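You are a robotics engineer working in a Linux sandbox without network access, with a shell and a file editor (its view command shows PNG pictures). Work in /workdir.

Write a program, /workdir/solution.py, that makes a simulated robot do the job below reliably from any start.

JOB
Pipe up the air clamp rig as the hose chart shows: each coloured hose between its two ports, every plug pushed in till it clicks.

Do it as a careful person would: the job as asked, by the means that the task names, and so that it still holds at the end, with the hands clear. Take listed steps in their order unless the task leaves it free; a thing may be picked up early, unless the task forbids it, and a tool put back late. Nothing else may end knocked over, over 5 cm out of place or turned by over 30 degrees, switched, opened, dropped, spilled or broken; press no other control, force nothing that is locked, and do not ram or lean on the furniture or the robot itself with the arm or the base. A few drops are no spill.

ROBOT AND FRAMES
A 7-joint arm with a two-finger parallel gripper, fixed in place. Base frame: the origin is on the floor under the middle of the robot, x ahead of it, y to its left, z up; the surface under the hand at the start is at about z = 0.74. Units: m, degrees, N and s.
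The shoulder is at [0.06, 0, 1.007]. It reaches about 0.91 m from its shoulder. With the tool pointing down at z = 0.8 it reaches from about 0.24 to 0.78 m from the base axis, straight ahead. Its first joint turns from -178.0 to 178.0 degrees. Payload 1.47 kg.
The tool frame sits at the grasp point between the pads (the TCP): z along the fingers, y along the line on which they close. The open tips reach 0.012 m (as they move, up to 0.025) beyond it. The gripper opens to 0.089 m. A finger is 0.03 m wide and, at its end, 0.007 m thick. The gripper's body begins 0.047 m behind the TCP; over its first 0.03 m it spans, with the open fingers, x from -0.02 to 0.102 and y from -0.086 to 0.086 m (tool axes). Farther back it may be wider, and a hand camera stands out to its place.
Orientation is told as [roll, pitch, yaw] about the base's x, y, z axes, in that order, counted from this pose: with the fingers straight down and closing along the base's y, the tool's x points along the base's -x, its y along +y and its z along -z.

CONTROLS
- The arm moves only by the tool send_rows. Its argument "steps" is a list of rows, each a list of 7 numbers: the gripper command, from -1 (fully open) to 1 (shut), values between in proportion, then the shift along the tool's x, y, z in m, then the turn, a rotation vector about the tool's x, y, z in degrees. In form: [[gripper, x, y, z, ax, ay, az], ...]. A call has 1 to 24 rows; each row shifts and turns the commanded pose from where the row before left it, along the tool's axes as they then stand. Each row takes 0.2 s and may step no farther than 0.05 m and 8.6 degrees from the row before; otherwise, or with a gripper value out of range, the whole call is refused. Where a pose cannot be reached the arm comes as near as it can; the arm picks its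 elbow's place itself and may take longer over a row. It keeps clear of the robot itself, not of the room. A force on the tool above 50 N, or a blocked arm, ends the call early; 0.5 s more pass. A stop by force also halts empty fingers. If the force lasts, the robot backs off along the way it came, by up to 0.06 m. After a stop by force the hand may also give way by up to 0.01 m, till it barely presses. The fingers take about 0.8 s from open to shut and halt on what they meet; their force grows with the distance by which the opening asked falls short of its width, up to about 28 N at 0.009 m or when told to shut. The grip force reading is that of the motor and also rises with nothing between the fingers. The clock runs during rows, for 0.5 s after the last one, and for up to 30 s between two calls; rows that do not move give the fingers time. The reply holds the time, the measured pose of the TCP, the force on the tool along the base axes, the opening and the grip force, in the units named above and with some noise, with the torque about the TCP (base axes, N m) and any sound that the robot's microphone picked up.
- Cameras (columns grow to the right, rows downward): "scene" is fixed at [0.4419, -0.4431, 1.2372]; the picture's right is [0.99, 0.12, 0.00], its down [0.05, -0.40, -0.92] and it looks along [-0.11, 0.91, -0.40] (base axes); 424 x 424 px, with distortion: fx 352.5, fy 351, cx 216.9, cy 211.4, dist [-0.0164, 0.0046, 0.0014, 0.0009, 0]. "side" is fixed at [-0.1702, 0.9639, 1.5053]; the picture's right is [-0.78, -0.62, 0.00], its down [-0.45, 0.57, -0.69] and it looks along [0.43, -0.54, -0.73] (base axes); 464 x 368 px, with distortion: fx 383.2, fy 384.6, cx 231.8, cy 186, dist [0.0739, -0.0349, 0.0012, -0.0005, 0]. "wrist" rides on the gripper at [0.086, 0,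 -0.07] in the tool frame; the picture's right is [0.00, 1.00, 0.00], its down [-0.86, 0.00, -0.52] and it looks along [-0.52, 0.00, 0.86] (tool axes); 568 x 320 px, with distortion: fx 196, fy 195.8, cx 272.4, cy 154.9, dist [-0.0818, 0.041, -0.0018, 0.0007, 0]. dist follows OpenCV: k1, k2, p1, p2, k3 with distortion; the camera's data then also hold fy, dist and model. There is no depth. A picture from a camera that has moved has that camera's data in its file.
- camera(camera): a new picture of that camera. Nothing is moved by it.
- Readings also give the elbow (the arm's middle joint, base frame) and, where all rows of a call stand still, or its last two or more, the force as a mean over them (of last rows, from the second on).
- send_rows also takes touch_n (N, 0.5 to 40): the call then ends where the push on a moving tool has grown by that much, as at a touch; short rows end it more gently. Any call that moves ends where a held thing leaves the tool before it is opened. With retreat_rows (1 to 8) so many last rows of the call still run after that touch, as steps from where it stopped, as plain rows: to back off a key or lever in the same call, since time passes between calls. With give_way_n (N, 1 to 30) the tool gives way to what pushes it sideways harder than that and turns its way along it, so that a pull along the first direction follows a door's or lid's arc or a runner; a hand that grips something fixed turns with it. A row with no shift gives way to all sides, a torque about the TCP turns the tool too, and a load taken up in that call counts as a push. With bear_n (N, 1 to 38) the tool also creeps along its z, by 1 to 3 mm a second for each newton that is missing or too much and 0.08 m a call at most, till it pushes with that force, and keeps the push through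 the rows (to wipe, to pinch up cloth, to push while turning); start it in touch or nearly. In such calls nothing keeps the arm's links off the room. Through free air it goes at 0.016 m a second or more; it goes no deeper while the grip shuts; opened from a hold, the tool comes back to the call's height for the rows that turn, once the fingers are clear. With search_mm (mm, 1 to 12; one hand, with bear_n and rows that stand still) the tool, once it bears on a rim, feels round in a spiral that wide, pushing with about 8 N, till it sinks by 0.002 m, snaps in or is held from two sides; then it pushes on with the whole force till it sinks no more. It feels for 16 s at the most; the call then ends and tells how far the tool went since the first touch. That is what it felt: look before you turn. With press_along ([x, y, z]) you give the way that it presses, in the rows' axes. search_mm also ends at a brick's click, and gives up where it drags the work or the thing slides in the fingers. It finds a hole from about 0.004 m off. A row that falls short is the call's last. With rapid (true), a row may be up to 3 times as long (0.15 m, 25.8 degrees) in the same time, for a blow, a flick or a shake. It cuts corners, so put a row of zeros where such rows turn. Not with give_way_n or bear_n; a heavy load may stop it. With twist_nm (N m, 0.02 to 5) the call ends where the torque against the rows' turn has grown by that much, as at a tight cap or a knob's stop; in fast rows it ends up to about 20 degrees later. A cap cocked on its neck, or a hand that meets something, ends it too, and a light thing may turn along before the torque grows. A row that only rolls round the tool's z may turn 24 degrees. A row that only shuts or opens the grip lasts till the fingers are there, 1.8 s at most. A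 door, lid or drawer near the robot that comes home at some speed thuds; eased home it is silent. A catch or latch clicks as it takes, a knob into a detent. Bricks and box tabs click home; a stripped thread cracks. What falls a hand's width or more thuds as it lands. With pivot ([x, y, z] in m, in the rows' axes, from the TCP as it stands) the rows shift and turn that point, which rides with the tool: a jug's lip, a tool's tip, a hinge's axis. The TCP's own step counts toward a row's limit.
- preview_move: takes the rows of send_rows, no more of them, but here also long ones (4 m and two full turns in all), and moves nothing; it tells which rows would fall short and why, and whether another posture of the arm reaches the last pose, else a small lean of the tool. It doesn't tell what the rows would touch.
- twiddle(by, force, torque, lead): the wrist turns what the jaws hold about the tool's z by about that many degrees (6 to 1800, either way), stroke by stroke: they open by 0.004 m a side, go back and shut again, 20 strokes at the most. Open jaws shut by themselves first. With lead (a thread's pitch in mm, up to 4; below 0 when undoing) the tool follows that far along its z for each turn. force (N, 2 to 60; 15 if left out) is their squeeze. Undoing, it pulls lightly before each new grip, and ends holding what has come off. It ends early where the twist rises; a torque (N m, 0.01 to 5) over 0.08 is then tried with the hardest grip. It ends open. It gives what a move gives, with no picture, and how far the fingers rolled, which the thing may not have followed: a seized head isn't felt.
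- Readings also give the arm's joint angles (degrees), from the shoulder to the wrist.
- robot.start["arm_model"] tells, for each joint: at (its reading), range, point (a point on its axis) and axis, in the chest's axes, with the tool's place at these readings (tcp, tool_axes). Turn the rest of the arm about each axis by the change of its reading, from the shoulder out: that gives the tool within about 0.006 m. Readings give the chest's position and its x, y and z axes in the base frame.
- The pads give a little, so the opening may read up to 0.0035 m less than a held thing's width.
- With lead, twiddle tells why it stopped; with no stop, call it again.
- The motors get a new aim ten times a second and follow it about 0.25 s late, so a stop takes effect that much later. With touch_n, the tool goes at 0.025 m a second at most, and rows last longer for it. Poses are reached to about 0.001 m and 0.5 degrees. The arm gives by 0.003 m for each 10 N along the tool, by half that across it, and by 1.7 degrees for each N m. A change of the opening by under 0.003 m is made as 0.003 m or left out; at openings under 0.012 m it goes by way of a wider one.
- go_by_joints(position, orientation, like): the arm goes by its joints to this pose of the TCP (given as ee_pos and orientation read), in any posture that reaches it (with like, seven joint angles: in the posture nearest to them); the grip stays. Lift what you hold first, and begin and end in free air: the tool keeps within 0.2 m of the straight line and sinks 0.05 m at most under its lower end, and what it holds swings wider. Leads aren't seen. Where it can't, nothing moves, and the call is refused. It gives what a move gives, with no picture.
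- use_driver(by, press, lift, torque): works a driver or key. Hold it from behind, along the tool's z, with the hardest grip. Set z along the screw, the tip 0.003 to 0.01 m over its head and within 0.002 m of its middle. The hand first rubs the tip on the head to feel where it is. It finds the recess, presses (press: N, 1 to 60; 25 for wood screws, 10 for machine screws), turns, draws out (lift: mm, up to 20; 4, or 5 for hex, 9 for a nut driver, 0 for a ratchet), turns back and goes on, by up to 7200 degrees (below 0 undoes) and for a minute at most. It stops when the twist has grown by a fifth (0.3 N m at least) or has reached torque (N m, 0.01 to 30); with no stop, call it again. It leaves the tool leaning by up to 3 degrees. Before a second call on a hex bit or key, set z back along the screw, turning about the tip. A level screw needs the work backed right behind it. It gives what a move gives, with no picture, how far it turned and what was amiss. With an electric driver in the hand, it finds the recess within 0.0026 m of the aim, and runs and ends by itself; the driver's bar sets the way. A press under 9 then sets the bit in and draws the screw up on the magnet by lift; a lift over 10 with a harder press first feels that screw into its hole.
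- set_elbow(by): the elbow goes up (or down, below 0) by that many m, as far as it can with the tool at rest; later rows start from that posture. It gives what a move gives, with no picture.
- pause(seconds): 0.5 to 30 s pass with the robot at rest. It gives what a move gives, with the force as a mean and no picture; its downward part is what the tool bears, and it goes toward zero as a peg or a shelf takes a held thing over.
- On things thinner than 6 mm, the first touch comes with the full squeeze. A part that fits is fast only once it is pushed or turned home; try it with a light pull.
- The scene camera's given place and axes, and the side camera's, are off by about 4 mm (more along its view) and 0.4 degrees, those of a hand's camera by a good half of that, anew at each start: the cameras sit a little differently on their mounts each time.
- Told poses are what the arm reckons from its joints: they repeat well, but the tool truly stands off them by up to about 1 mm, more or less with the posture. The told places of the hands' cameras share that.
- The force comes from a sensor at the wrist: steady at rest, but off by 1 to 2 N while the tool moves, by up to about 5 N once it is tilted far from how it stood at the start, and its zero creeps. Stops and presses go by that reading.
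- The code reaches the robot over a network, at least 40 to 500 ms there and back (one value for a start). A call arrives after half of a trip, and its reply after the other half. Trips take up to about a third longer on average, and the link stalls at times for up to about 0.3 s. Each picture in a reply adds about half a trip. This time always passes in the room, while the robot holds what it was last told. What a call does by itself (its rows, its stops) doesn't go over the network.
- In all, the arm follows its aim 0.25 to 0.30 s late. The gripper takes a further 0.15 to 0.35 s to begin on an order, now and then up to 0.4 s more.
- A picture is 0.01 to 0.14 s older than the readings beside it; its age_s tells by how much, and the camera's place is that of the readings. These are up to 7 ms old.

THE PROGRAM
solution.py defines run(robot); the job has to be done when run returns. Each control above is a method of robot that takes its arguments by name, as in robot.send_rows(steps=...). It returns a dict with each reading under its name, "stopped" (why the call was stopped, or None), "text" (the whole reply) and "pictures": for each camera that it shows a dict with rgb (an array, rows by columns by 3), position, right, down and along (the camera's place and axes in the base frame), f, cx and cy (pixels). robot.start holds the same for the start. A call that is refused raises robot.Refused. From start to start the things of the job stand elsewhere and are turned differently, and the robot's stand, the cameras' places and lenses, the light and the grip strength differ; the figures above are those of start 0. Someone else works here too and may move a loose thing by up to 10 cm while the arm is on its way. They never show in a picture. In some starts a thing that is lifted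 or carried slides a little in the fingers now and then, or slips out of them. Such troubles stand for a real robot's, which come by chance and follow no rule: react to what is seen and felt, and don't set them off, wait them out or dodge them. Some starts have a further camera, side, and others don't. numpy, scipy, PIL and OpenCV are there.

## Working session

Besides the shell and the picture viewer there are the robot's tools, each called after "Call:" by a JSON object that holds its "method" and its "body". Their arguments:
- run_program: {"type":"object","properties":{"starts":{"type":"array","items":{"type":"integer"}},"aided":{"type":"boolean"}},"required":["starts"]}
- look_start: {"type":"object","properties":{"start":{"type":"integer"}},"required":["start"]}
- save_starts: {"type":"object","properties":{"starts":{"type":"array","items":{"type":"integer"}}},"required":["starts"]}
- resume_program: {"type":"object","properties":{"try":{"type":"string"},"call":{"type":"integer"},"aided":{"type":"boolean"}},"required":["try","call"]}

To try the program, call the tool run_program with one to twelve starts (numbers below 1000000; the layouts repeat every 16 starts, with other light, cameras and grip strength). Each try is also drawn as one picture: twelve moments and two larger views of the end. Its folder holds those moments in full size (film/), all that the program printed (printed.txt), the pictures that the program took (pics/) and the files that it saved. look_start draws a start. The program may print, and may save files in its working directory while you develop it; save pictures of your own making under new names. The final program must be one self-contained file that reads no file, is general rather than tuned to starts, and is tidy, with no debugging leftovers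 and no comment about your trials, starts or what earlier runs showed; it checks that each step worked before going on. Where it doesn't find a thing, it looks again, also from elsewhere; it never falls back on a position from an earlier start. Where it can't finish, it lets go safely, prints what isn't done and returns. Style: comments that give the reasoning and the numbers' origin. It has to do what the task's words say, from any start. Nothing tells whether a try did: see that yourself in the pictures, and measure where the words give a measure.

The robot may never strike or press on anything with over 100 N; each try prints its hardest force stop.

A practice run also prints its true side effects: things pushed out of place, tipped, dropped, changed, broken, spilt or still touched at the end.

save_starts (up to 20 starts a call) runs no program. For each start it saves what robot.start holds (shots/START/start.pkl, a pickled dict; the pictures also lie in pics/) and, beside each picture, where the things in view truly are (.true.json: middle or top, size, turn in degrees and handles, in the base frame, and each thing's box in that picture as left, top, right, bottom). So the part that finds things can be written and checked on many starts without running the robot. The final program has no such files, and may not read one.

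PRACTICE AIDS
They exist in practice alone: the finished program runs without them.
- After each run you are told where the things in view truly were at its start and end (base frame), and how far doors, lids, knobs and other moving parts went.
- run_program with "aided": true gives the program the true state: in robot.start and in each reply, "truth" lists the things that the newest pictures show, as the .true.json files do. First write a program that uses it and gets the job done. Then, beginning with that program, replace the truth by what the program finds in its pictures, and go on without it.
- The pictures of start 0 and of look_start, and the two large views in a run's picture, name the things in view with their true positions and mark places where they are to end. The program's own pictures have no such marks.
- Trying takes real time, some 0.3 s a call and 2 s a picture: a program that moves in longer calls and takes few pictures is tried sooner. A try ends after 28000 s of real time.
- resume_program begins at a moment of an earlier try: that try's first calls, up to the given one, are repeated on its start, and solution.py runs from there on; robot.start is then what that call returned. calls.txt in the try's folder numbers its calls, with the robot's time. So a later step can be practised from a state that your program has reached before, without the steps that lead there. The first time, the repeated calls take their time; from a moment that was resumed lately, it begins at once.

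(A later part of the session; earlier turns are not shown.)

```bash
cd /workdir && wc -l src/*.py && cat src/10_head.py src/20_arm.py src/30_view.py
```

```text
   99 src/10_head.py
  139 src/20_arm.py
  144 src/30_view.py
  115 src/40_rig.py
   35 src/45_chart.py
  128 src/50_hoses.py
  142 src/55_hand.py
  220 src/57_scene.py
  380 src/60_job.py
 1402 total
"""Pipes up the air clamp rig as its hose chart shows."""
import collections
import functools
import itertools

import cv2
import numpy as np
from scipy import ndimage
from scipy.optimize import least_squares
from scipy.spatial import cKDTree
from scipy.spatial.transform import Rotation

UP = np.array([0.0, 0.0, 1.0])
BENCH_ABOUT = 0.74

PORT_NAMES = ("CLAMP 1", "CLAMP 2", "VALVE A", "VALVE B", "VALVE C", "VALVE D", "VALVE P",
              "EJECTOR 3", "EJECTOR 4", "REGULATOR OUT")
PORT_ALONG = np.array([-0.310, -0.215, -0.100, -0.050, 0.0, 0.050, 0.100, 0.180, 0.245, 0.365])
PORT_HEIGHT = 0.045
BORE_RADIUS = 0.0031
FULL_GAP = 0.0887
WOOD = np.float32([170, 138, 102])
COLOURS = ("blue", "red", "yellow", "green", "black")

# Boxes round the rig's parts in its own frame, in mm: along, inward and up, each from and to.
RIG_BOXES = 0.001 * np.array(
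    [(-125, 125, 10, 60, 20, 80), (-117, 68, 25, 61, 80, 104),  # valve block, its solenoids
     (-322, -203, 10, 56, 20, 76), (-368, -320, 24, 44, 35, 55),  # clamp, its rod
     (168, 257, 10, 56, 20, 76), (257, 303, 24, 44, 35, 55),  # ejector, its rod
     (343, 387, 10, 56, 20, 85), (349, 381, 17, 49, 85, 127),  # regulator, its knob
     (387, 420, 27, 39, 39, 52)]  # its nipple
    + [(u - 12, u + 12, 6, 75, 0, 20) for u in (-310, -215, -100, 100, 180, 245, 365)]  # feet
    + [(u - 10, u + 10, 0, 10, 35, 55) for u in 1000 * PORT_ALONG])  # collars


class GiveUp(Exception):
    """The job can't be taken any further."""


class Setback(Exception):
    """A step didn't work; the robot lets go, looks again and plans anew."""


def remembered(method):
    """Keeps a method's results with its object, so that both are freed together."""
    @functools.wraps(method)
    def recall(self, *args):
        results = self.__dict__.setdefault("results", {})
        if (method, args) not in results:
            results[method, args] = method(self, *args)
        return results[method, args]
    return recall


def unit(v):
    return v / np.linalg.norm(v, axis=-1, keepdims=True)


def heading(yaw):
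    """The level unit vector that points yaw degrees left of the base's x."""
    return np.array([np.cos(np.radians(yaw)), np.sin(np.radians(yaw)), 0.0])


def bearing(v):
    return float(np.degrees(np.arctan2(v[1], v[0])))


def wrap(angle):
    return (angle + 180.0) % 360.0 - 180.0


def ramp(value, zero, one):
    return np.clip((value - zero) / (one - zero), 0.0, 1.0)


def lattice(box, count):
    """Points throughout a box (from and to on each axis), count to an edge."""
    ticks = [np.linspace(box[k], box[k + 1], count) for k in (0, 2, 4)]
    return np.stack(np.meshgrid(*ticks), -1).reshape(-1, 3)


def finger_reach(gap):
    """How far the tips stand beyond the TCP: 25 mm shut and 12 mm open, on an arc."""
    return 0.025 - 0.013 * (gap / FULL_GAP) ** 2


def hand_boxes(gap):
    """Boxes round the hand in the tool's axes: pad, rib, knuckle and link of each finger as the
    wrist camera shows them, then the body and the wider part behind it."""
    tip, boxes = finger_reach(gap), []
    for wide, inner, outer, top, foot in ((15, 0, 8, 42, 0), (7, 0, 14, 42, 16),
                                          (16, 1, 19, 56, 42), (16, 1, 34, 74, 53)):
        for side in (-0.001, 0.001):
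            y = sorted((side * (500 * gap + inner), side * (500 * gap + outer)))
            boxes.append((-0.001 * wide, 0.001 * wide, *y, tip - 0.001 * top, tip - 0.001 * foot))
    return boxes + [(-0.02, 0.102, -0.086, 0.086, -0.077, -0.047),
                    (-0.04, 0.102, -0.086, 0.086, -0.16, -0.077)]


# ---------------------------------------------------------------------------------- the arm

FINGERS_DOWN = np.diag([-1.0, 1.0, -1.0])


def tool_axes(yaw, roll=0.0, pitch=0.0):
    """The tool's axes (columns) with its camera looking along yaw. It is rolled about that
    heading, then pitched; a pitch below 0 points the fingers ahead."""
    return Rotation.from_euler("ZXY", [yaw, roll, pitch], degrees=True).as_matrix() @ FINGERS_DOWN


class Arm:
    """Moves the tool on straight lines and keeps the newest readings.

    Joint 7 has a dead zone just where the camera looks straight away from the shoulder, which
    is about how the rig has to be faced. So the yaw is counted on without wrapping: a heading
    can be taken up from the side below the dead zone (winding 0) or from above it (winding -1).
    """

    def __init__(self, robot):
        self.robot = robot
        self.grip = -1.0
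        self.heard = ""
        model = robot.start["arm_model"]
        point, axis = np.array(model["point"]), np.array(model["axis"])
        self.shoulder = np.array(robot.start["chest position"]) + point[1]
        self.upper = np.linalg.norm(point[3] - point[1])
        self.fore = np.linalg.norm(point[4] - point[3])
        self.crank = np.arccos(unit(point[4] - point[3]) @ unit(axis[4]))
        wrist_to_tcp = np.array(model["tcp"]) - point[5]
        self.hand = wrist_to_tcp @ unit(axis[6])
        self.offset = np.linalg.norm(wrist_to_tcp - self.hand * unit(axis[6]))
        self.take(robot.start)

    def take(self, reply):
        """Keeps the readings of a reply."""
        self.reply = reply
        self.pos = np.array(reply["ee_pos"], float)
        turn = Rotation.from_euler("xyz", reply["orientation"], degrees=True)
        self.axes = turn.as_matrix() @ FINGERS_DOWN
        yaw, self.roll, self.pitch = turn.as_euler("ZXY", degrees=True)
        about = self.azimuth(self.pos) - reply["joint angles"][6] - 180.0
        self.yaw = about + wrap(yaw - about)
        self.gap = reply["finger_gap"]
        self.force = np.array(reply.get("mean force", reply["wrist_force"]), float)
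        self.heard += str(reply.get("heard", ""))
        return reply

    @property
    def clicked(self):
        return "snap" in self.heard or "click" in self.heard

    def azimuth(self, pos):
        return bearing(pos - self.shoulder)

    @property
    def winding(self):
        return round((self.yaw - self.wound(self.pos, self.yaw, 0)) / 360.0)

    def wound(self, pos, yaw, winding):
        """The unwrapped yaw of a heading at pos, in that winding."""
        azimuth = self.azimuth(pos)
        return azimuth + wrap(yaw - azimuth) + 360.0 * winding

    def swing(self, pos, yaw, roll=0.0, pitch=0.0):
        """How far (degrees) the elbow must swing out of upright for a pose; inf if out of reach.

        Each angle of joint 7 puts the wrist at one place. The forearm's axis then has to lie in
        the plane of the wrist's offset and the tool's z, and only the swing can bring it there.
        """
        axes = tool_axes(yaw, roll, pitch)
        free = self.azimuth(pos) - yaw - 180.0
        joint7 = np.radians(np.clip(free + np.arange(-60.0, 61.0, 2.0), -172.0, 172.0))
        if abs(free) > 232.0:
            return np.inf
        out = np.outer(np.cos(joint7), axes[:, 0]) - np.outer(np.sin(joint7), axes[:, 1])
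        line = pos - self.hand * axes[:, 2] - self.offset * out - self.shoulder
        length = np.linalg.norm(line, axis=1)
        cos_bend = (self.fore ** 2 + length ** 2 - self.upper ** 2) / (2 * self.fore * length)
        cone = np.arccos(np.clip(cos_bend, -1, 1)) + self.crank
        line = unit(line)
        normal = np.cross(axes[:, 2], out)
        level = unit(np.cross(line, UP))
        sag = np.cross(line, level)
        a, b = np.sum(normal * level, 1), np.sum(normal * sag, 1)
        sine = -np.sum(normal * line, 1) / np.tan(cone) / np.hypot(a, b) * np.sign(a)
        swing = np.degrees(np.abs(np.arcsin(np.clip(sine, -1, 1)) - np.arctan(b / a)))
        # 6 mm short of the stretched arm, where it would lose its say over the reach.
        fits = (length < self.upper + self.fore - 0.006) & (np.abs(sine) < 1)
        return float(swing[fits].min()) if fits.any() else np.inf

    def send(self, rows, **options):
        """Sends rows of (shift, turn) with the present grip, 24 a call; True if none stopped."""
        steps = [[float(self.grip)] + [float(x) for x in row] for row in rows]
        for first in range(0, len(steps), 24):
            if self.take(self.robot.send_rows(steps=steps[first:first + 24], **options))["stopped"]:
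                return False
        return True

    def move(self, pos, yaw=None, roll=0.0, pitch=0.0, step=0.04, rest=1, **options):
        """Goes straight to a pose, step metres a row at most; True if it got there."""
        start = np.r_[self.pos, self.yaw, self.roll, self.pitch]
        goal = np.r_[pos, self.yaw if yaw is None else yaw, roll, pitch]
        way = goal - start
        count = int(max(np.linalg.norm(way[:3]) / step, np.abs(way[3:]).sum() / 8.0)) + 1
        rows, axes = [], self.axes
        for k in range(1, count + 1):
            after = tool_axes(*(start + way * k / count)[3:])
            turn = Rotation.from_matrix(axes.T @ after).as_rotvec(degrees=True)
            rows.append(np.r_[axes.T @ way[:3] / count, turn])
            axes = after
        went = self.send(rows + [np.zeros(6)] * rest, **options)
        return went and np.linalg.norm(self.pos - pos) < 0.004 and abs(self.yaw - goal[3]) < 3.0

    def shift(self, by, **options):
        """Moves by a vector in the base frame and keeps the orientation."""
        return self.move(self.pos + by, self.yaw, self.roll, self.pitch, **options)

    def nudge(self, by):
        """Moves the motors' aim, which under a load isn't where the tool is, and lets it settle."""
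        count = int(np.linalg.norm(by) / 0.004) + 1
        return self.send([np.r_[by @ self.axes / count, 0, 0, 0]] * count + [np.zeros(6)] * 2)

    def set_gap(self, gap):
        self.grip = float(np.clip(1.0 - 2.0 * gap / FULL_GAP, -1.0, 1.0))
        self.send([np.zeros(6)])

    def straighten(self, yaw):
        """Turns the hand, in free air, upright and to that yaw, with the elbow upright too. Rows
        keep whatever swing the elbow has, and a large one runs joint 1 into its stop."""
        azimuth = self.azimuth(self.pos)
        like = [azimuth, 20.0, 0.0, 100.0, 0.0, 65.0, np.clip(azimuth - yaw - 180.0, -172, 172)]
        try:
            self.take(self.robot.go_by_joints(position=self.pos.tolist(), like=like,
                                              orientation=[0.0, 0.0, float(wrap(yaw))]))
        except self.robot.Refused:
            self.move(self.pos, yaw)


# ------------------------------------------------------------------------------- the camera

class View:
    """A picture of the wrist camera with its projection. mount corrects the told place (m) and
    axes (rad) of the camera, both in the camera's own axes."""

    def __init__(self, picture, arm, mount):
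        self.rgb = np.ascontiguousarray(picture["rgb"])
        self.told_pos = np.array(picture["position"], float)
        left, _, right = np.linalg.svd(np.array([picture[k] for k in ("right", "down", "along")]))
        self.told_axes = left @ right
        self.focal = np.array([picture["f"], picture.get("fy", picture["f"])])
        self.centre = np.array([picture["cx"], picture["cy"]])
        self.dist = np.array(picture.get("dist", np.zeros(5)), float)
        self.tool_pos, self.tool_axes, self.gap = arm.pos, arm.axes, arm.gap
        self.remount(mount)

    def remount(self, mount):
        self.pos = self.told_pos + mount[:3] @ self.told_axes
        self.axes = Rotation.from_rotvec(mount[3:]).as_matrix() @ self.told_axes

    def distort(self, x, y):
        k1, k2, p1, p2, k3 = self.dist
        r2 = np.minimum(x * x + y * y, 4.0)
        gain = 1 + r2 * (k1 + r2 * (k2 + r2 * k3))
        return np.stack([x * gain + 2 * p1 * x * y + p2 * (r2 + 2 * x * x),
                         y * gain + p1 * (r2 + 2 * y * y) + 2 * p2 * x * y], -1)

    def depth(self, points):
        return (points - self.pos) @ self.axes[2]

    def project(self, points):
        q = (points - self.pos) @ self.axes.T
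        z = np.maximum(q[..., 2], 1e-3)
        return self.distort(q[..., 0] / z, q[..., 1] / z) * self.focal + self.centre

    def ray(self, pixels):
        seen = (np.asarray(pixels, float) - self.centre) / self.focal
        xy = seen.copy()
        for _ in range(12):
            xy += 0.8 * (seen - self.distort(xy[..., 0], xy[..., 1]))
        return unit(np.concatenate([xy, np.ones_like(xy[..., :1])], -1) @ self.axes)

    def on_plane(self, pixels, point, normal=UP):
        rays = self.ray(pixels)
        return self.pos + rays * (((point - self.pos) @ normal) / (rays @ normal))[..., None]

    def sample(self, image, points, outside=0.0):
        """The image's values where points (any shape by 3) are seen."""
        pixels = self.project(points).astype(np.float32).reshape(-1, 2)
        # remap takes maps of under 32767 rows and columns.
        padded = np.resize(pixels, (-(-len(pixels) // 1024), 1024, 2))
        values = cv2.remap(image, padded, None, cv2.INTER_LINEAR, borderValue=(outside,) * 4)
        values = values.reshape((-1,) + image.shape[2:])[:len(pixels)]
        return values.reshape(points.shape[:-1] + image.shape[2:])

    def sample_few(self, image, points, outside=-20.0):
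        """The same without remap's steps of 1/32 pixel, which would upset a fit."""
        return ndimage.map_coordinates(image, self.project(points).T[::-1], float, 1, cval=outside)

    def balanced(self):
        """The picture as floats, scaled so that the bench's wood has its usual colour."""
        rgb = self.rgb.astype(np.float32) + 1.0
        warmth = np.log(rgb[..., 0] / rgb[..., 2])
        wood = (warmth > 0.25) & (warmth < 0.9) & (rgb[..., 1] > 50)
        if wood.mean() < 0.03:
            return rgb
        return rgb * (WOOD / np.median(rgb[wood], axis=0))

    def paint(self, corners):
        """Where the picture is covered by convex solids, each given by its corners."""
        cover = np.zeros(self.rgb.shape[:2], np.uint8)
        for points in corners:
            points = points[self.depth(points) > 0.01]
            if len(points) > 2:
                outline = cv2.convexHull(np.round(self.project(points)).astype(np.int32))
                cv2.fillConvexPoly(cover, outline, 1)
        return cv2.dilate(cover, np.ones((5, 5), np.uint8)) > 0

    def behind_hand(self):
        boxes = hand_boxes(self.gap)[:-2]
        cover = self.paint([self.tool_pos + lattice(box, 3) @ self.tool_axes.T for box in boxes])
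        # The outer links and the body fill the picture's foot, from 26 degrees below its axis.
        cover[int(self.centre[1] + 0.48 * self.focal[1]):] = True
        return cover

    def shares(self):
        return colour_shares(self.balanced)

    @remembered
    def outline(self, colour):
        """Each pixel's distance from the edge of that colour, in pixels; above 0 inside it."""
        inside = cv2.resize(self.shares[colour], None, fx=3, fy=3) > 0.5
        within, without = (cv2.distanceTransform(side.astype(np.uint8), cv2.DIST_L2, 5)
                           for side in (inside, ~inside))
        return np.clip(within - without - inside + 0.5, -60, 60)[1::3, 1::3] / 3

    @remembered
    def unclear(self, colour, rig):
        """1 where that colour could be hidden: by the hand or by another hose. Black can only be
        told in front of the wood, as the rig, the chart and the room have black of their own."""
        others = np.max([share for name, share in self.shares.items() if name != colour], 0)
        hidden = (others > 0.5) & (self.shares[colour] < 0.5)
        hidden = cv2.dilate(hidden.astype(np.uint8), np.ones((3, 3), np.uint8)) > 0
        if colour == "black":
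            wood = (blueness(cv2.blur(self.balanced, (3, 3))) < -0.15).astype(np.uint8)
            hidden |= cv2.morphologyEx(wood, cv2.MORPH_CLOSE, np.ones((31, 31), np.uint8)) == 0
            hidden |= self.paint(rig.solids())
        return (hidden | self.behind_hand).astype(np.float32)


def blueness(rgb):
    return (rgb[..., 2] - rgb[..., 0]) / (rgb[..., 2] + rgb[..., 0] + 20.0)


def colour_shares(rgb):
    """For each colour, how much of each pixel it fills (0 to 1), from a balanced picture.

    Each measure is 0.5 about midway between the wood, lit or shaded, and the hose. Brass counts
    as yellow. Black is told from shadow by being grey where shaded wood stays brown."""
    red, green, blue = np.moveaxis(cv2.GaussianBlur(rgb, (0, 0), 0.5), -1, 0)
    total = red + green + blue + 20.0
    shares = {
        "blue": ramp((blue - np.maximum(red, green)) / total, -0.02, 0.14),
        "red": ramp((red - green - np.abs(green - blue)) / total, 0.06, 0.26),
        "green": ramp((green - np.maximum(red, blue)) / total, -0.02, 0.14),
        "yellow": np.minimum(ramp((green - blue) / total, 0.13, 0.25),
                             ramp((red - green) / total, -0.06, 0.0)),
    }
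    around = cv2.morphologyEx(total, cv2.MORPH_CLOSE, np.ones((35, 35), np.uint8))
    dark = ramp(1.0 - total / cv2.blur(around, (15, 15)), 0.1, 0.4)
    grey = ramp((red - blue) / total, 0.15, 0.07)
    plain = ramp((np.max(rgb, -1) - np.min(rgb, -1)) / total, 0.2, 0.12)
    # Where blue or green blurs into the wood, the mixture is grey as well.
    fringe = cv2.dilate(np.maximum(shares["blue"], shares["green"]), np.ones((5, 5), np.uint8))
    black = np.min([dark, grey, plain, ramp(fringe, 0.7, 0.4)], 0)
    # A highlight runs along the tube and would split it in two.
    shares["black"] = cv2.morphologyEx(black, cv2.MORPH_CLOSE, np.ones((5, 5), np.uint8))
    return shares
```

```bash
cd /workdir && cat src/50_hoses.py src/55_hand.py
```

```text
# -------------------------------------------------------------------------------- the hoses

CELL = 0.003
SLEEVE_RADIUS, TUBE_RADIUS = 0.0075, 0.003
# Along a plug from its sleeve's middle: the sleeve's half length, the nut's front, the tip.
SLEEVE_HALF, NUT_FRONT, TIP = 0.0095, 0.0165, 0.0305


class Plug:
    """A plug by its sleeve's middle, its heading and how far its tip rises (degrees)."""

    def __init__(self, colour, pos, yaw, rise=0.0):
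        self.colour, self.pos, self.yaw, self.rise = colour, np.array(pos), yaw, rise
        self.axis = heading(yaw) * np.cos(np.radians(rise)) + UP * np.sin(np.radians(rise))

    def contour(self, view):
        """Points where the view should see the plug's colour end: the flanks of sleeve, taper
        and tube, and the near half of the front rim, which on a yellow plug is the nut's."""
        across = unit(np.cross(self.axis, view.pos - self.pos))
        near = np.cross(across, self.axis)
        at = 0.001 * np.array([7, 3.5, 0, -3.5, -7, -14, -21, -27])[:, None]
        radius = 0.001 * np.array([7.5] * 5 + [5, 3, 3])[:, None]
        front, rim = (NUT_FRONT, 0.0065) if self.colour == "yellow" else (SLEEVE_HALF, 0.0075)
        turn = np.radians([-40, -20, 0, 20, 40])[:, None]
        return self.pos + np.vstack([
            at * self.axis + radius * across, at * self.axis - radius * across,
            front * self.axis + rim * (np.cos(turn) * near + np.sin(turn) * across)])

    def misses(self, views):
        """How far, in pixels, each contour point lies inside the colour; views by points."""
        return np.array([view.sample_few(view.outline(self.colour), self.contour(view))
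                         for view in views])

    def shown(self, views, rig):
        """Which contour points can be seen. The rim is judged 4 mm back, as its own nut would
        pass for a yellow hose in the way."""
        back = np.r_[np.zeros(16), np.full(5, 0.004)][:, None] * self.axis
        return np.array([view.sample_few(view.unclear(self.colour, rig),
                                         self.contour(view) - back, 1.0) for view in views]) < 0.5

    def fitted(self, views, rig):
        """The plug whose contour best meets the colour's edges, and the share that meets them.
        A sixth unknown takes up how much blur swells the colour."""
        x = np.r_[self.pos, self.yaw, self.rise, 0.0]
        scale = np.r_[[0.001] * 3, 3.0, 3.0, 0.5]

        def plug(x):
            return Plug(self.colour, x[:3], x[3], x[4])

        def misses(step):
            y = x + step * scale
            sunk = min(y[2] - rig.bench - SLEEVE_RADIUS, 0.0)
            return np.r_[(plug(y).misses(views) - y[5])[shown],
                         y[4] / 10.0, y[5] / 0.3, np.full(4, sunk / 0.001)]

        for softness in (1.5, 0.6):
            shown = plug(x).shown(views, rig)
            x = x + scale * least_squares(misses, np.zeros(6), loss="cauchy", f_scale=softness,
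                                          max_nfev=20, ftol=1e-3).x
        met = np.abs(misses(np.zeros(6))[:-6]) < 1.0
        # Under two views' worth of points can't place a plug, so the lack counts as missed.
        return plug(x), met.sum() / max(len(met), 1.5 * shown.shape[1])


def carve(views, rig):
    """For each colour, the cells over the bench that two views or more show in that colour and
    next to none shows as bare."""
    ticks = [np.arange(*span, CELL) for span in ((-0.51, 0.56), (-0.40, 0.07), (CELL, 0.12))]
    grid = np.stack(np.meshgrid(*ticks, indexing="ij"), -1)
    local = grid.reshape(-1, 3)
    cells = rig.origin + local @ rig.axes
    votes = np.zeros((len(cells), 2, len(COLOURS)), np.float32)
    for view in views:
        clear = np.stack([1 - view.unclear(colour, rig) for colour in COLOURS], -1)
        layers = np.stack([clear * np.stack([view.shares[c] for c in COLOURS], -1), clear], -2)
        # Farther than 0.42 m, a tube is under 3 pixels wide.
        near = np.flatnonzero(np.sum((cells - view.pos) ** 2, 1) < 0.42 ** 2)
        col, row = np.round(view.project(cells[near])).astype(int).T
        inside = (col >= 0) & (col < clear.shape[1]) & (row >= 0) & (row < clear.shape[0])
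        near, col, row = near[inside], col[inside], row[inside]
        # The rig hides only what lies beyond the plane of its mouths.
        seen = ~(view.paint(rig.solids())[row, col] & (local[near, 1] > 0))
        votes[near[seen]] += layers[row[seen], col[seen]]
    # Two views can also pair one leg of a hose with the other, high over the bench.
    needed = np.where(local[:, 2] < 0.025, 1.5, 2.3)
    clouds = {}
    for k, colour in enumerate(COLOURS):
        filled = votes[:, 0, k] > np.maximum(needed, 0.65 * votes[:, 1, k])
        filled[filled] = rig.distance(cells[filled]) > CELL
        # Collars, nuts and chance meetings of rays leave specks. A piece of hose is long, and it
        # comes down to the bench or to a port.
        pieces, _ = ndimage.label(filled.reshape(grid.shape[:3]), np.ones((3, 3, 3)))
        long = [np.hypot(a.stop - a.start, b.stop - b.start) * CELL > 0.04 and c.start * CELL < 0.06
                for a, b, c in ndimage.find_objects(pieces)]
        clouds[colour] = cells[np.array([False] + long)[pieces.ravel()]]
    return clouds


def find_plugs(colour, cloud, views, rig):
    """The plugs of a colour, best first: where its cloud is thicker than a tube and a plug's
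    contour fits."""
    if not len(cloud):
        return []
    radii = np.array([np.where(view.sample(view.unclear(colour, rig), cloud, 1.0) < 0.5,
                               view.sample(view.outline(colour), cloud) * view.depth(cloud)
                               / view.focal[0], np.nan) for view in views])
    radius = np.ma.median(np.ma.masked_invalid(radii), axis=0).filled(0.0)
    found = []
    for _ in range(10):
        if radius.max() < 0.0042:
            break
        spot = cloud[radius.argmax()]
        radius[np.linalg.norm(cloud - spot, axis=1) < 0.022] = 0.0
        near = sorted(views, key=lambda view: np.linalg.norm(view.pos - spot))[:6]
        yaw = max(range(0, 360, 15), key=lambda yaw: np.sum(
            ramp(np.abs(Plug(colour, spot, yaw).misses(near)), 3.0, 0.0)))
        plug, met = max((Plug(colour, spot, yaw + turn).fitted(near, rig) for turn in (0, 180)),
                        key=lambda fit: fit[1])
        if met > 0.62 and np.linalg.norm(plug.pos - spot) < 0.015:
            found.append((met, plug))
    plugs = []
    for met, plug in sorted(found, key=lambda fit: -fit[0]):
        if all(np.linalg.norm(plug.pos - other.pos) > 0.022 for other in plugs):
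            plug.met = met
            plugs.append(plug)
    return plugs


# --------------------------------------------------------------------------- taking hold

def box_distances(points, pos, axes, boxes):
    """How far each point lies outside the nearest of some boxes in the tool's axes."""
    local = ((points - pos) @ axes)[:, None]
    boxes = np.array(boxes)
    return np.maximum(boxes[:, 0::2] - local, local - boxes[:, 1::2]).max(-1).min(-1)


def points_near(points, pos, reach):
    return points[np.linalg.norm((points - pos)[:, :2], axis=1) < reach]


class Grasp:
    """The hand's pose to take something round, of that radius, whose axis passes centre."""

    def __init__(self, rig, centre, radius, yaw, slack, roll=0.0, pitch=0.0):
        self.centre, self.yaw, self.roll, self.pitch = centre, yaw, roll, pitch
        self.width, self.gap = 2 * radius, 2 * (radius + slack)
        self.axes = tool_axes(yaw, roll, pitch)
        self.down = self.axes[:, 2]
        # The tips go 9 mm past the axis, or as far as the bench lets their lowest corner.
        drop = 0.015 * abs(self.axes[2, 0]) + (self.gap / 2 + 0.007) * abs(self.axes[2, 1])
        self.bite = min(0.009, (centre[2] - rig.bench - drop - 0.2 * radius) / -self.down[2])
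        self.pos = centre + (self.bite - finger_reach(self.width)) * self.down

    def distances(self, points):
        """How far points are from all that the hand sweeps as it comes down and shuts."""
        boxes = np.array(hand_boxes(self.gap)
                         + [(-0.015, 0.015, -self.gap / 2, self.gap / 2, 0, finger_reach(0))])
        boxes[:, 4] = -1.0
        return box_distances(points, self.pos, self.axes, boxes)


def measure_nut(view):
    """The pixel of the middle of the held nut's front edge, or None, and how strongly each half
    row beyond it shows an edge across the stem. The picture's rows run across the plug."""
    col, row = view.project(view.tool_pos + view.tool_axes @ [-0.021, 0.0, 0.012])
    cols, rows = col + np.arange(-12.0, 12.1, 0.5), row + np.arange(-22.0, 42.0, 0.5)
    patch = cv2.remap(view.balanced, *np.float32(np.meshgrid(cols, rows)), cv2.INTER_LINEAR)
    # Brass has 0.22 of this in any shade, wood 0.09 and the steel of the stem none.
    brass = (patch[..., :2].min(-1) - patch[..., 2]) / (patch.sum(-1) + 20.0)
    middle = brass[:, np.abs(cols - col) <= 3.0].mean(1)
    falls = np.flatnonzero((middle[:-1] > 0.12) & (middle[1:] <= 0.12))
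    falls = [k for k in falls if 10 <= k < 80 and middle[k - 5:k - 2].min() > 0.15]
    if not falls:
        return None, None
    k = falls[0]
    weights = ramp(brass[k - 6:k - 2].mean(0), 0.12, 0.18)
    nut = np.array([weights @ cols / weights.sum(),
                    rows[k] + 0.5 * (middle[k] - 0.12) / (middle[k] - middle[k + 1])])
    logs = np.log(patch + 12.0)
    tones = np.dstack([logs.mean(-1), 2.0 * (logs[..., 0] - logs[..., 2])])
    change = np.linalg.norm(ndimage.gaussian_filter(tones, (2.5, 1, 0), order=(1, 0, 0)), axis=-1)
    return nut, change[k:k + 44, np.abs(cols - nut[0]) <= 3.0].mean(1)


class Hold:
    """How a plug may lie in the fingers, as many weighted guesses in the tool's axes.

    The pads set it straight sideways, but it can pivot and slide between them. The hand's camera
    looks along that same plane, so pictures and touches at the port have to settle it together.
    """
    COUNT = 40000

    def __init__(self, plug, arm):
        dice = np.random.default_rng(0)
        middle = (plug.pos - arm.pos) @ arm.axes * [1, 0, 1]
        rise = np.degrees(np.arcsin(-plug.axis @ arm.axes[:, 2]))
        # Half of the guesses stay as grasped, to within the fit. The others have slid: down,
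        # and tip up, the way that the hose's weight pulls.
        slid = np.arange(self.COUNT) % 2
        spread = np.where(slid[:, None], [0.002, 0.0005, 0.0025, 10.0], [0.0008, 0.0005, 0.0005, 1.5])
        noise = dice.normal(size=(self.COUNT, 4)) * spread + slid[:, None] * [0, 0, 0.0015, 7.0]
        self.weights = np.where(slid, 0.3, 0.7)
        self.middles, self.rises = middle + noise[:, :3], rise + noise[:, 3]
        cos, sin = np.cos(np.radians(self.rises)), np.sin(np.radians(self.rises))
        self.ahead = np.stack([-cos, 0 * cos, -sin], 1)
        self.above = np.stack([sin, 0 * cos, -cos], 1)
        self.tips = self.middles + TIP * self.ahead

    def weigh(self, miss, doubt):
        """Takes in a measurement, by each guess's miss in units of its noise. With the
        likelihood doubt the measurement is nonsense."""
        self.weights = self.weights * (np.exp(-0.5 * miss ** 2) + doubt)
        self.weights /= self.weights.sum()

    def see(self, views):
        """Takes in pictures with different backgrounds, as far as they show the nut."""
        nuts, edges = zip(*[measure_nut(view) for view in views])
        if nuts[-1] is None:
            return
        view = views[-1]
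        nut, tip = (view.project(view.tool_pos + points @ view.tool_axes.T) for points in (
            self.middles + NUT_FRONT * self.ahead + 0.006 * self.above,
            self.tips + 0.003 * self.above))
        self.weigh((nut[:, 0] - nuts[-1][0]) / 1.0, 0.01)
        self.weigh((nut[:, 1] - nuts[-1][1]) / 0.8, 0.001)
        # The stem's end is the one edge that stays put while the background moves.
        same = [edge for other, edge in zip(nuts, edges)
                if other is not None and abs(other[1] - nuts[-1][1]) < 1.2]
        if len(same) > 1:
            length = 5.0 + 0.5 * np.prod(np.array(same) + 0.005, 0)[10:].argmax()
            self.length=length
            self.weigh((tip[:, 1] - nut[:, 1] - length) / 0.8, 0.003)
        self.nut=nuts[-1]

    @property
    def rise(self):
        return np.average(self.rises, weights=self.weights)

    @property
    def pitch(self):
        """The hand's pitch that levels the plug. Beyond 6 degrees it would lean on the rig."""
        return float(np.clip(self.rise, -28.0, 6.0))

    def aim(self, target, pose, inward):
        """The place of the TCP that, in a pose (yaw, roll, pitch), puts the tip at a target."""
        axes = tool_axes(*pose)
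        return target - axes @ self.best_tip(axes, inward)

    def best_tip(self, axes, inward):
        """The place of the tip that, aimed at a bore, gets in for the most guesses."""
        across = np.cross(inward, UP)
        frame = np.array([across, UP, inward]) @ axes
        tips = self.tips @ frame.T
        mean = np.average(tips, axis=0, weights=self.weights)
        ticks = np.arange(-0.0101, 0.0102, 0.0002)
        chance = np.histogram2d(*(tips - mean)[:, :2].T, bins=ticks, weights=self.weights)[0]
        best = np.unravel_index(ndimage.gaussian_filter(chance, 4.0).argmax(), chance.shape)
        return (mean + np.r_[ticks[list(best)] + 0.0001, 0.0]) @ frame

    def missed(self, pos, axes, mouth, inward):
        """Takes in that, in this pose, the tip rested on the collar's face and not in its bore."""
        tips = pos + self.tips @ axes.T - mouth
        depth = tips @ inward
        # Pressed with 15 N, the pads give by 1.2 mm; the bore's chamfer takes 1.2 mm as well.
        self.weigh((depth - 0.0012) / 0.0007, 0.02)
        off = np.linalg.norm(tips - depth[:, None] * inward, axis=1)
        self.weights *= 0.03 + ramp(off, 0.0008, 0.0018)
```

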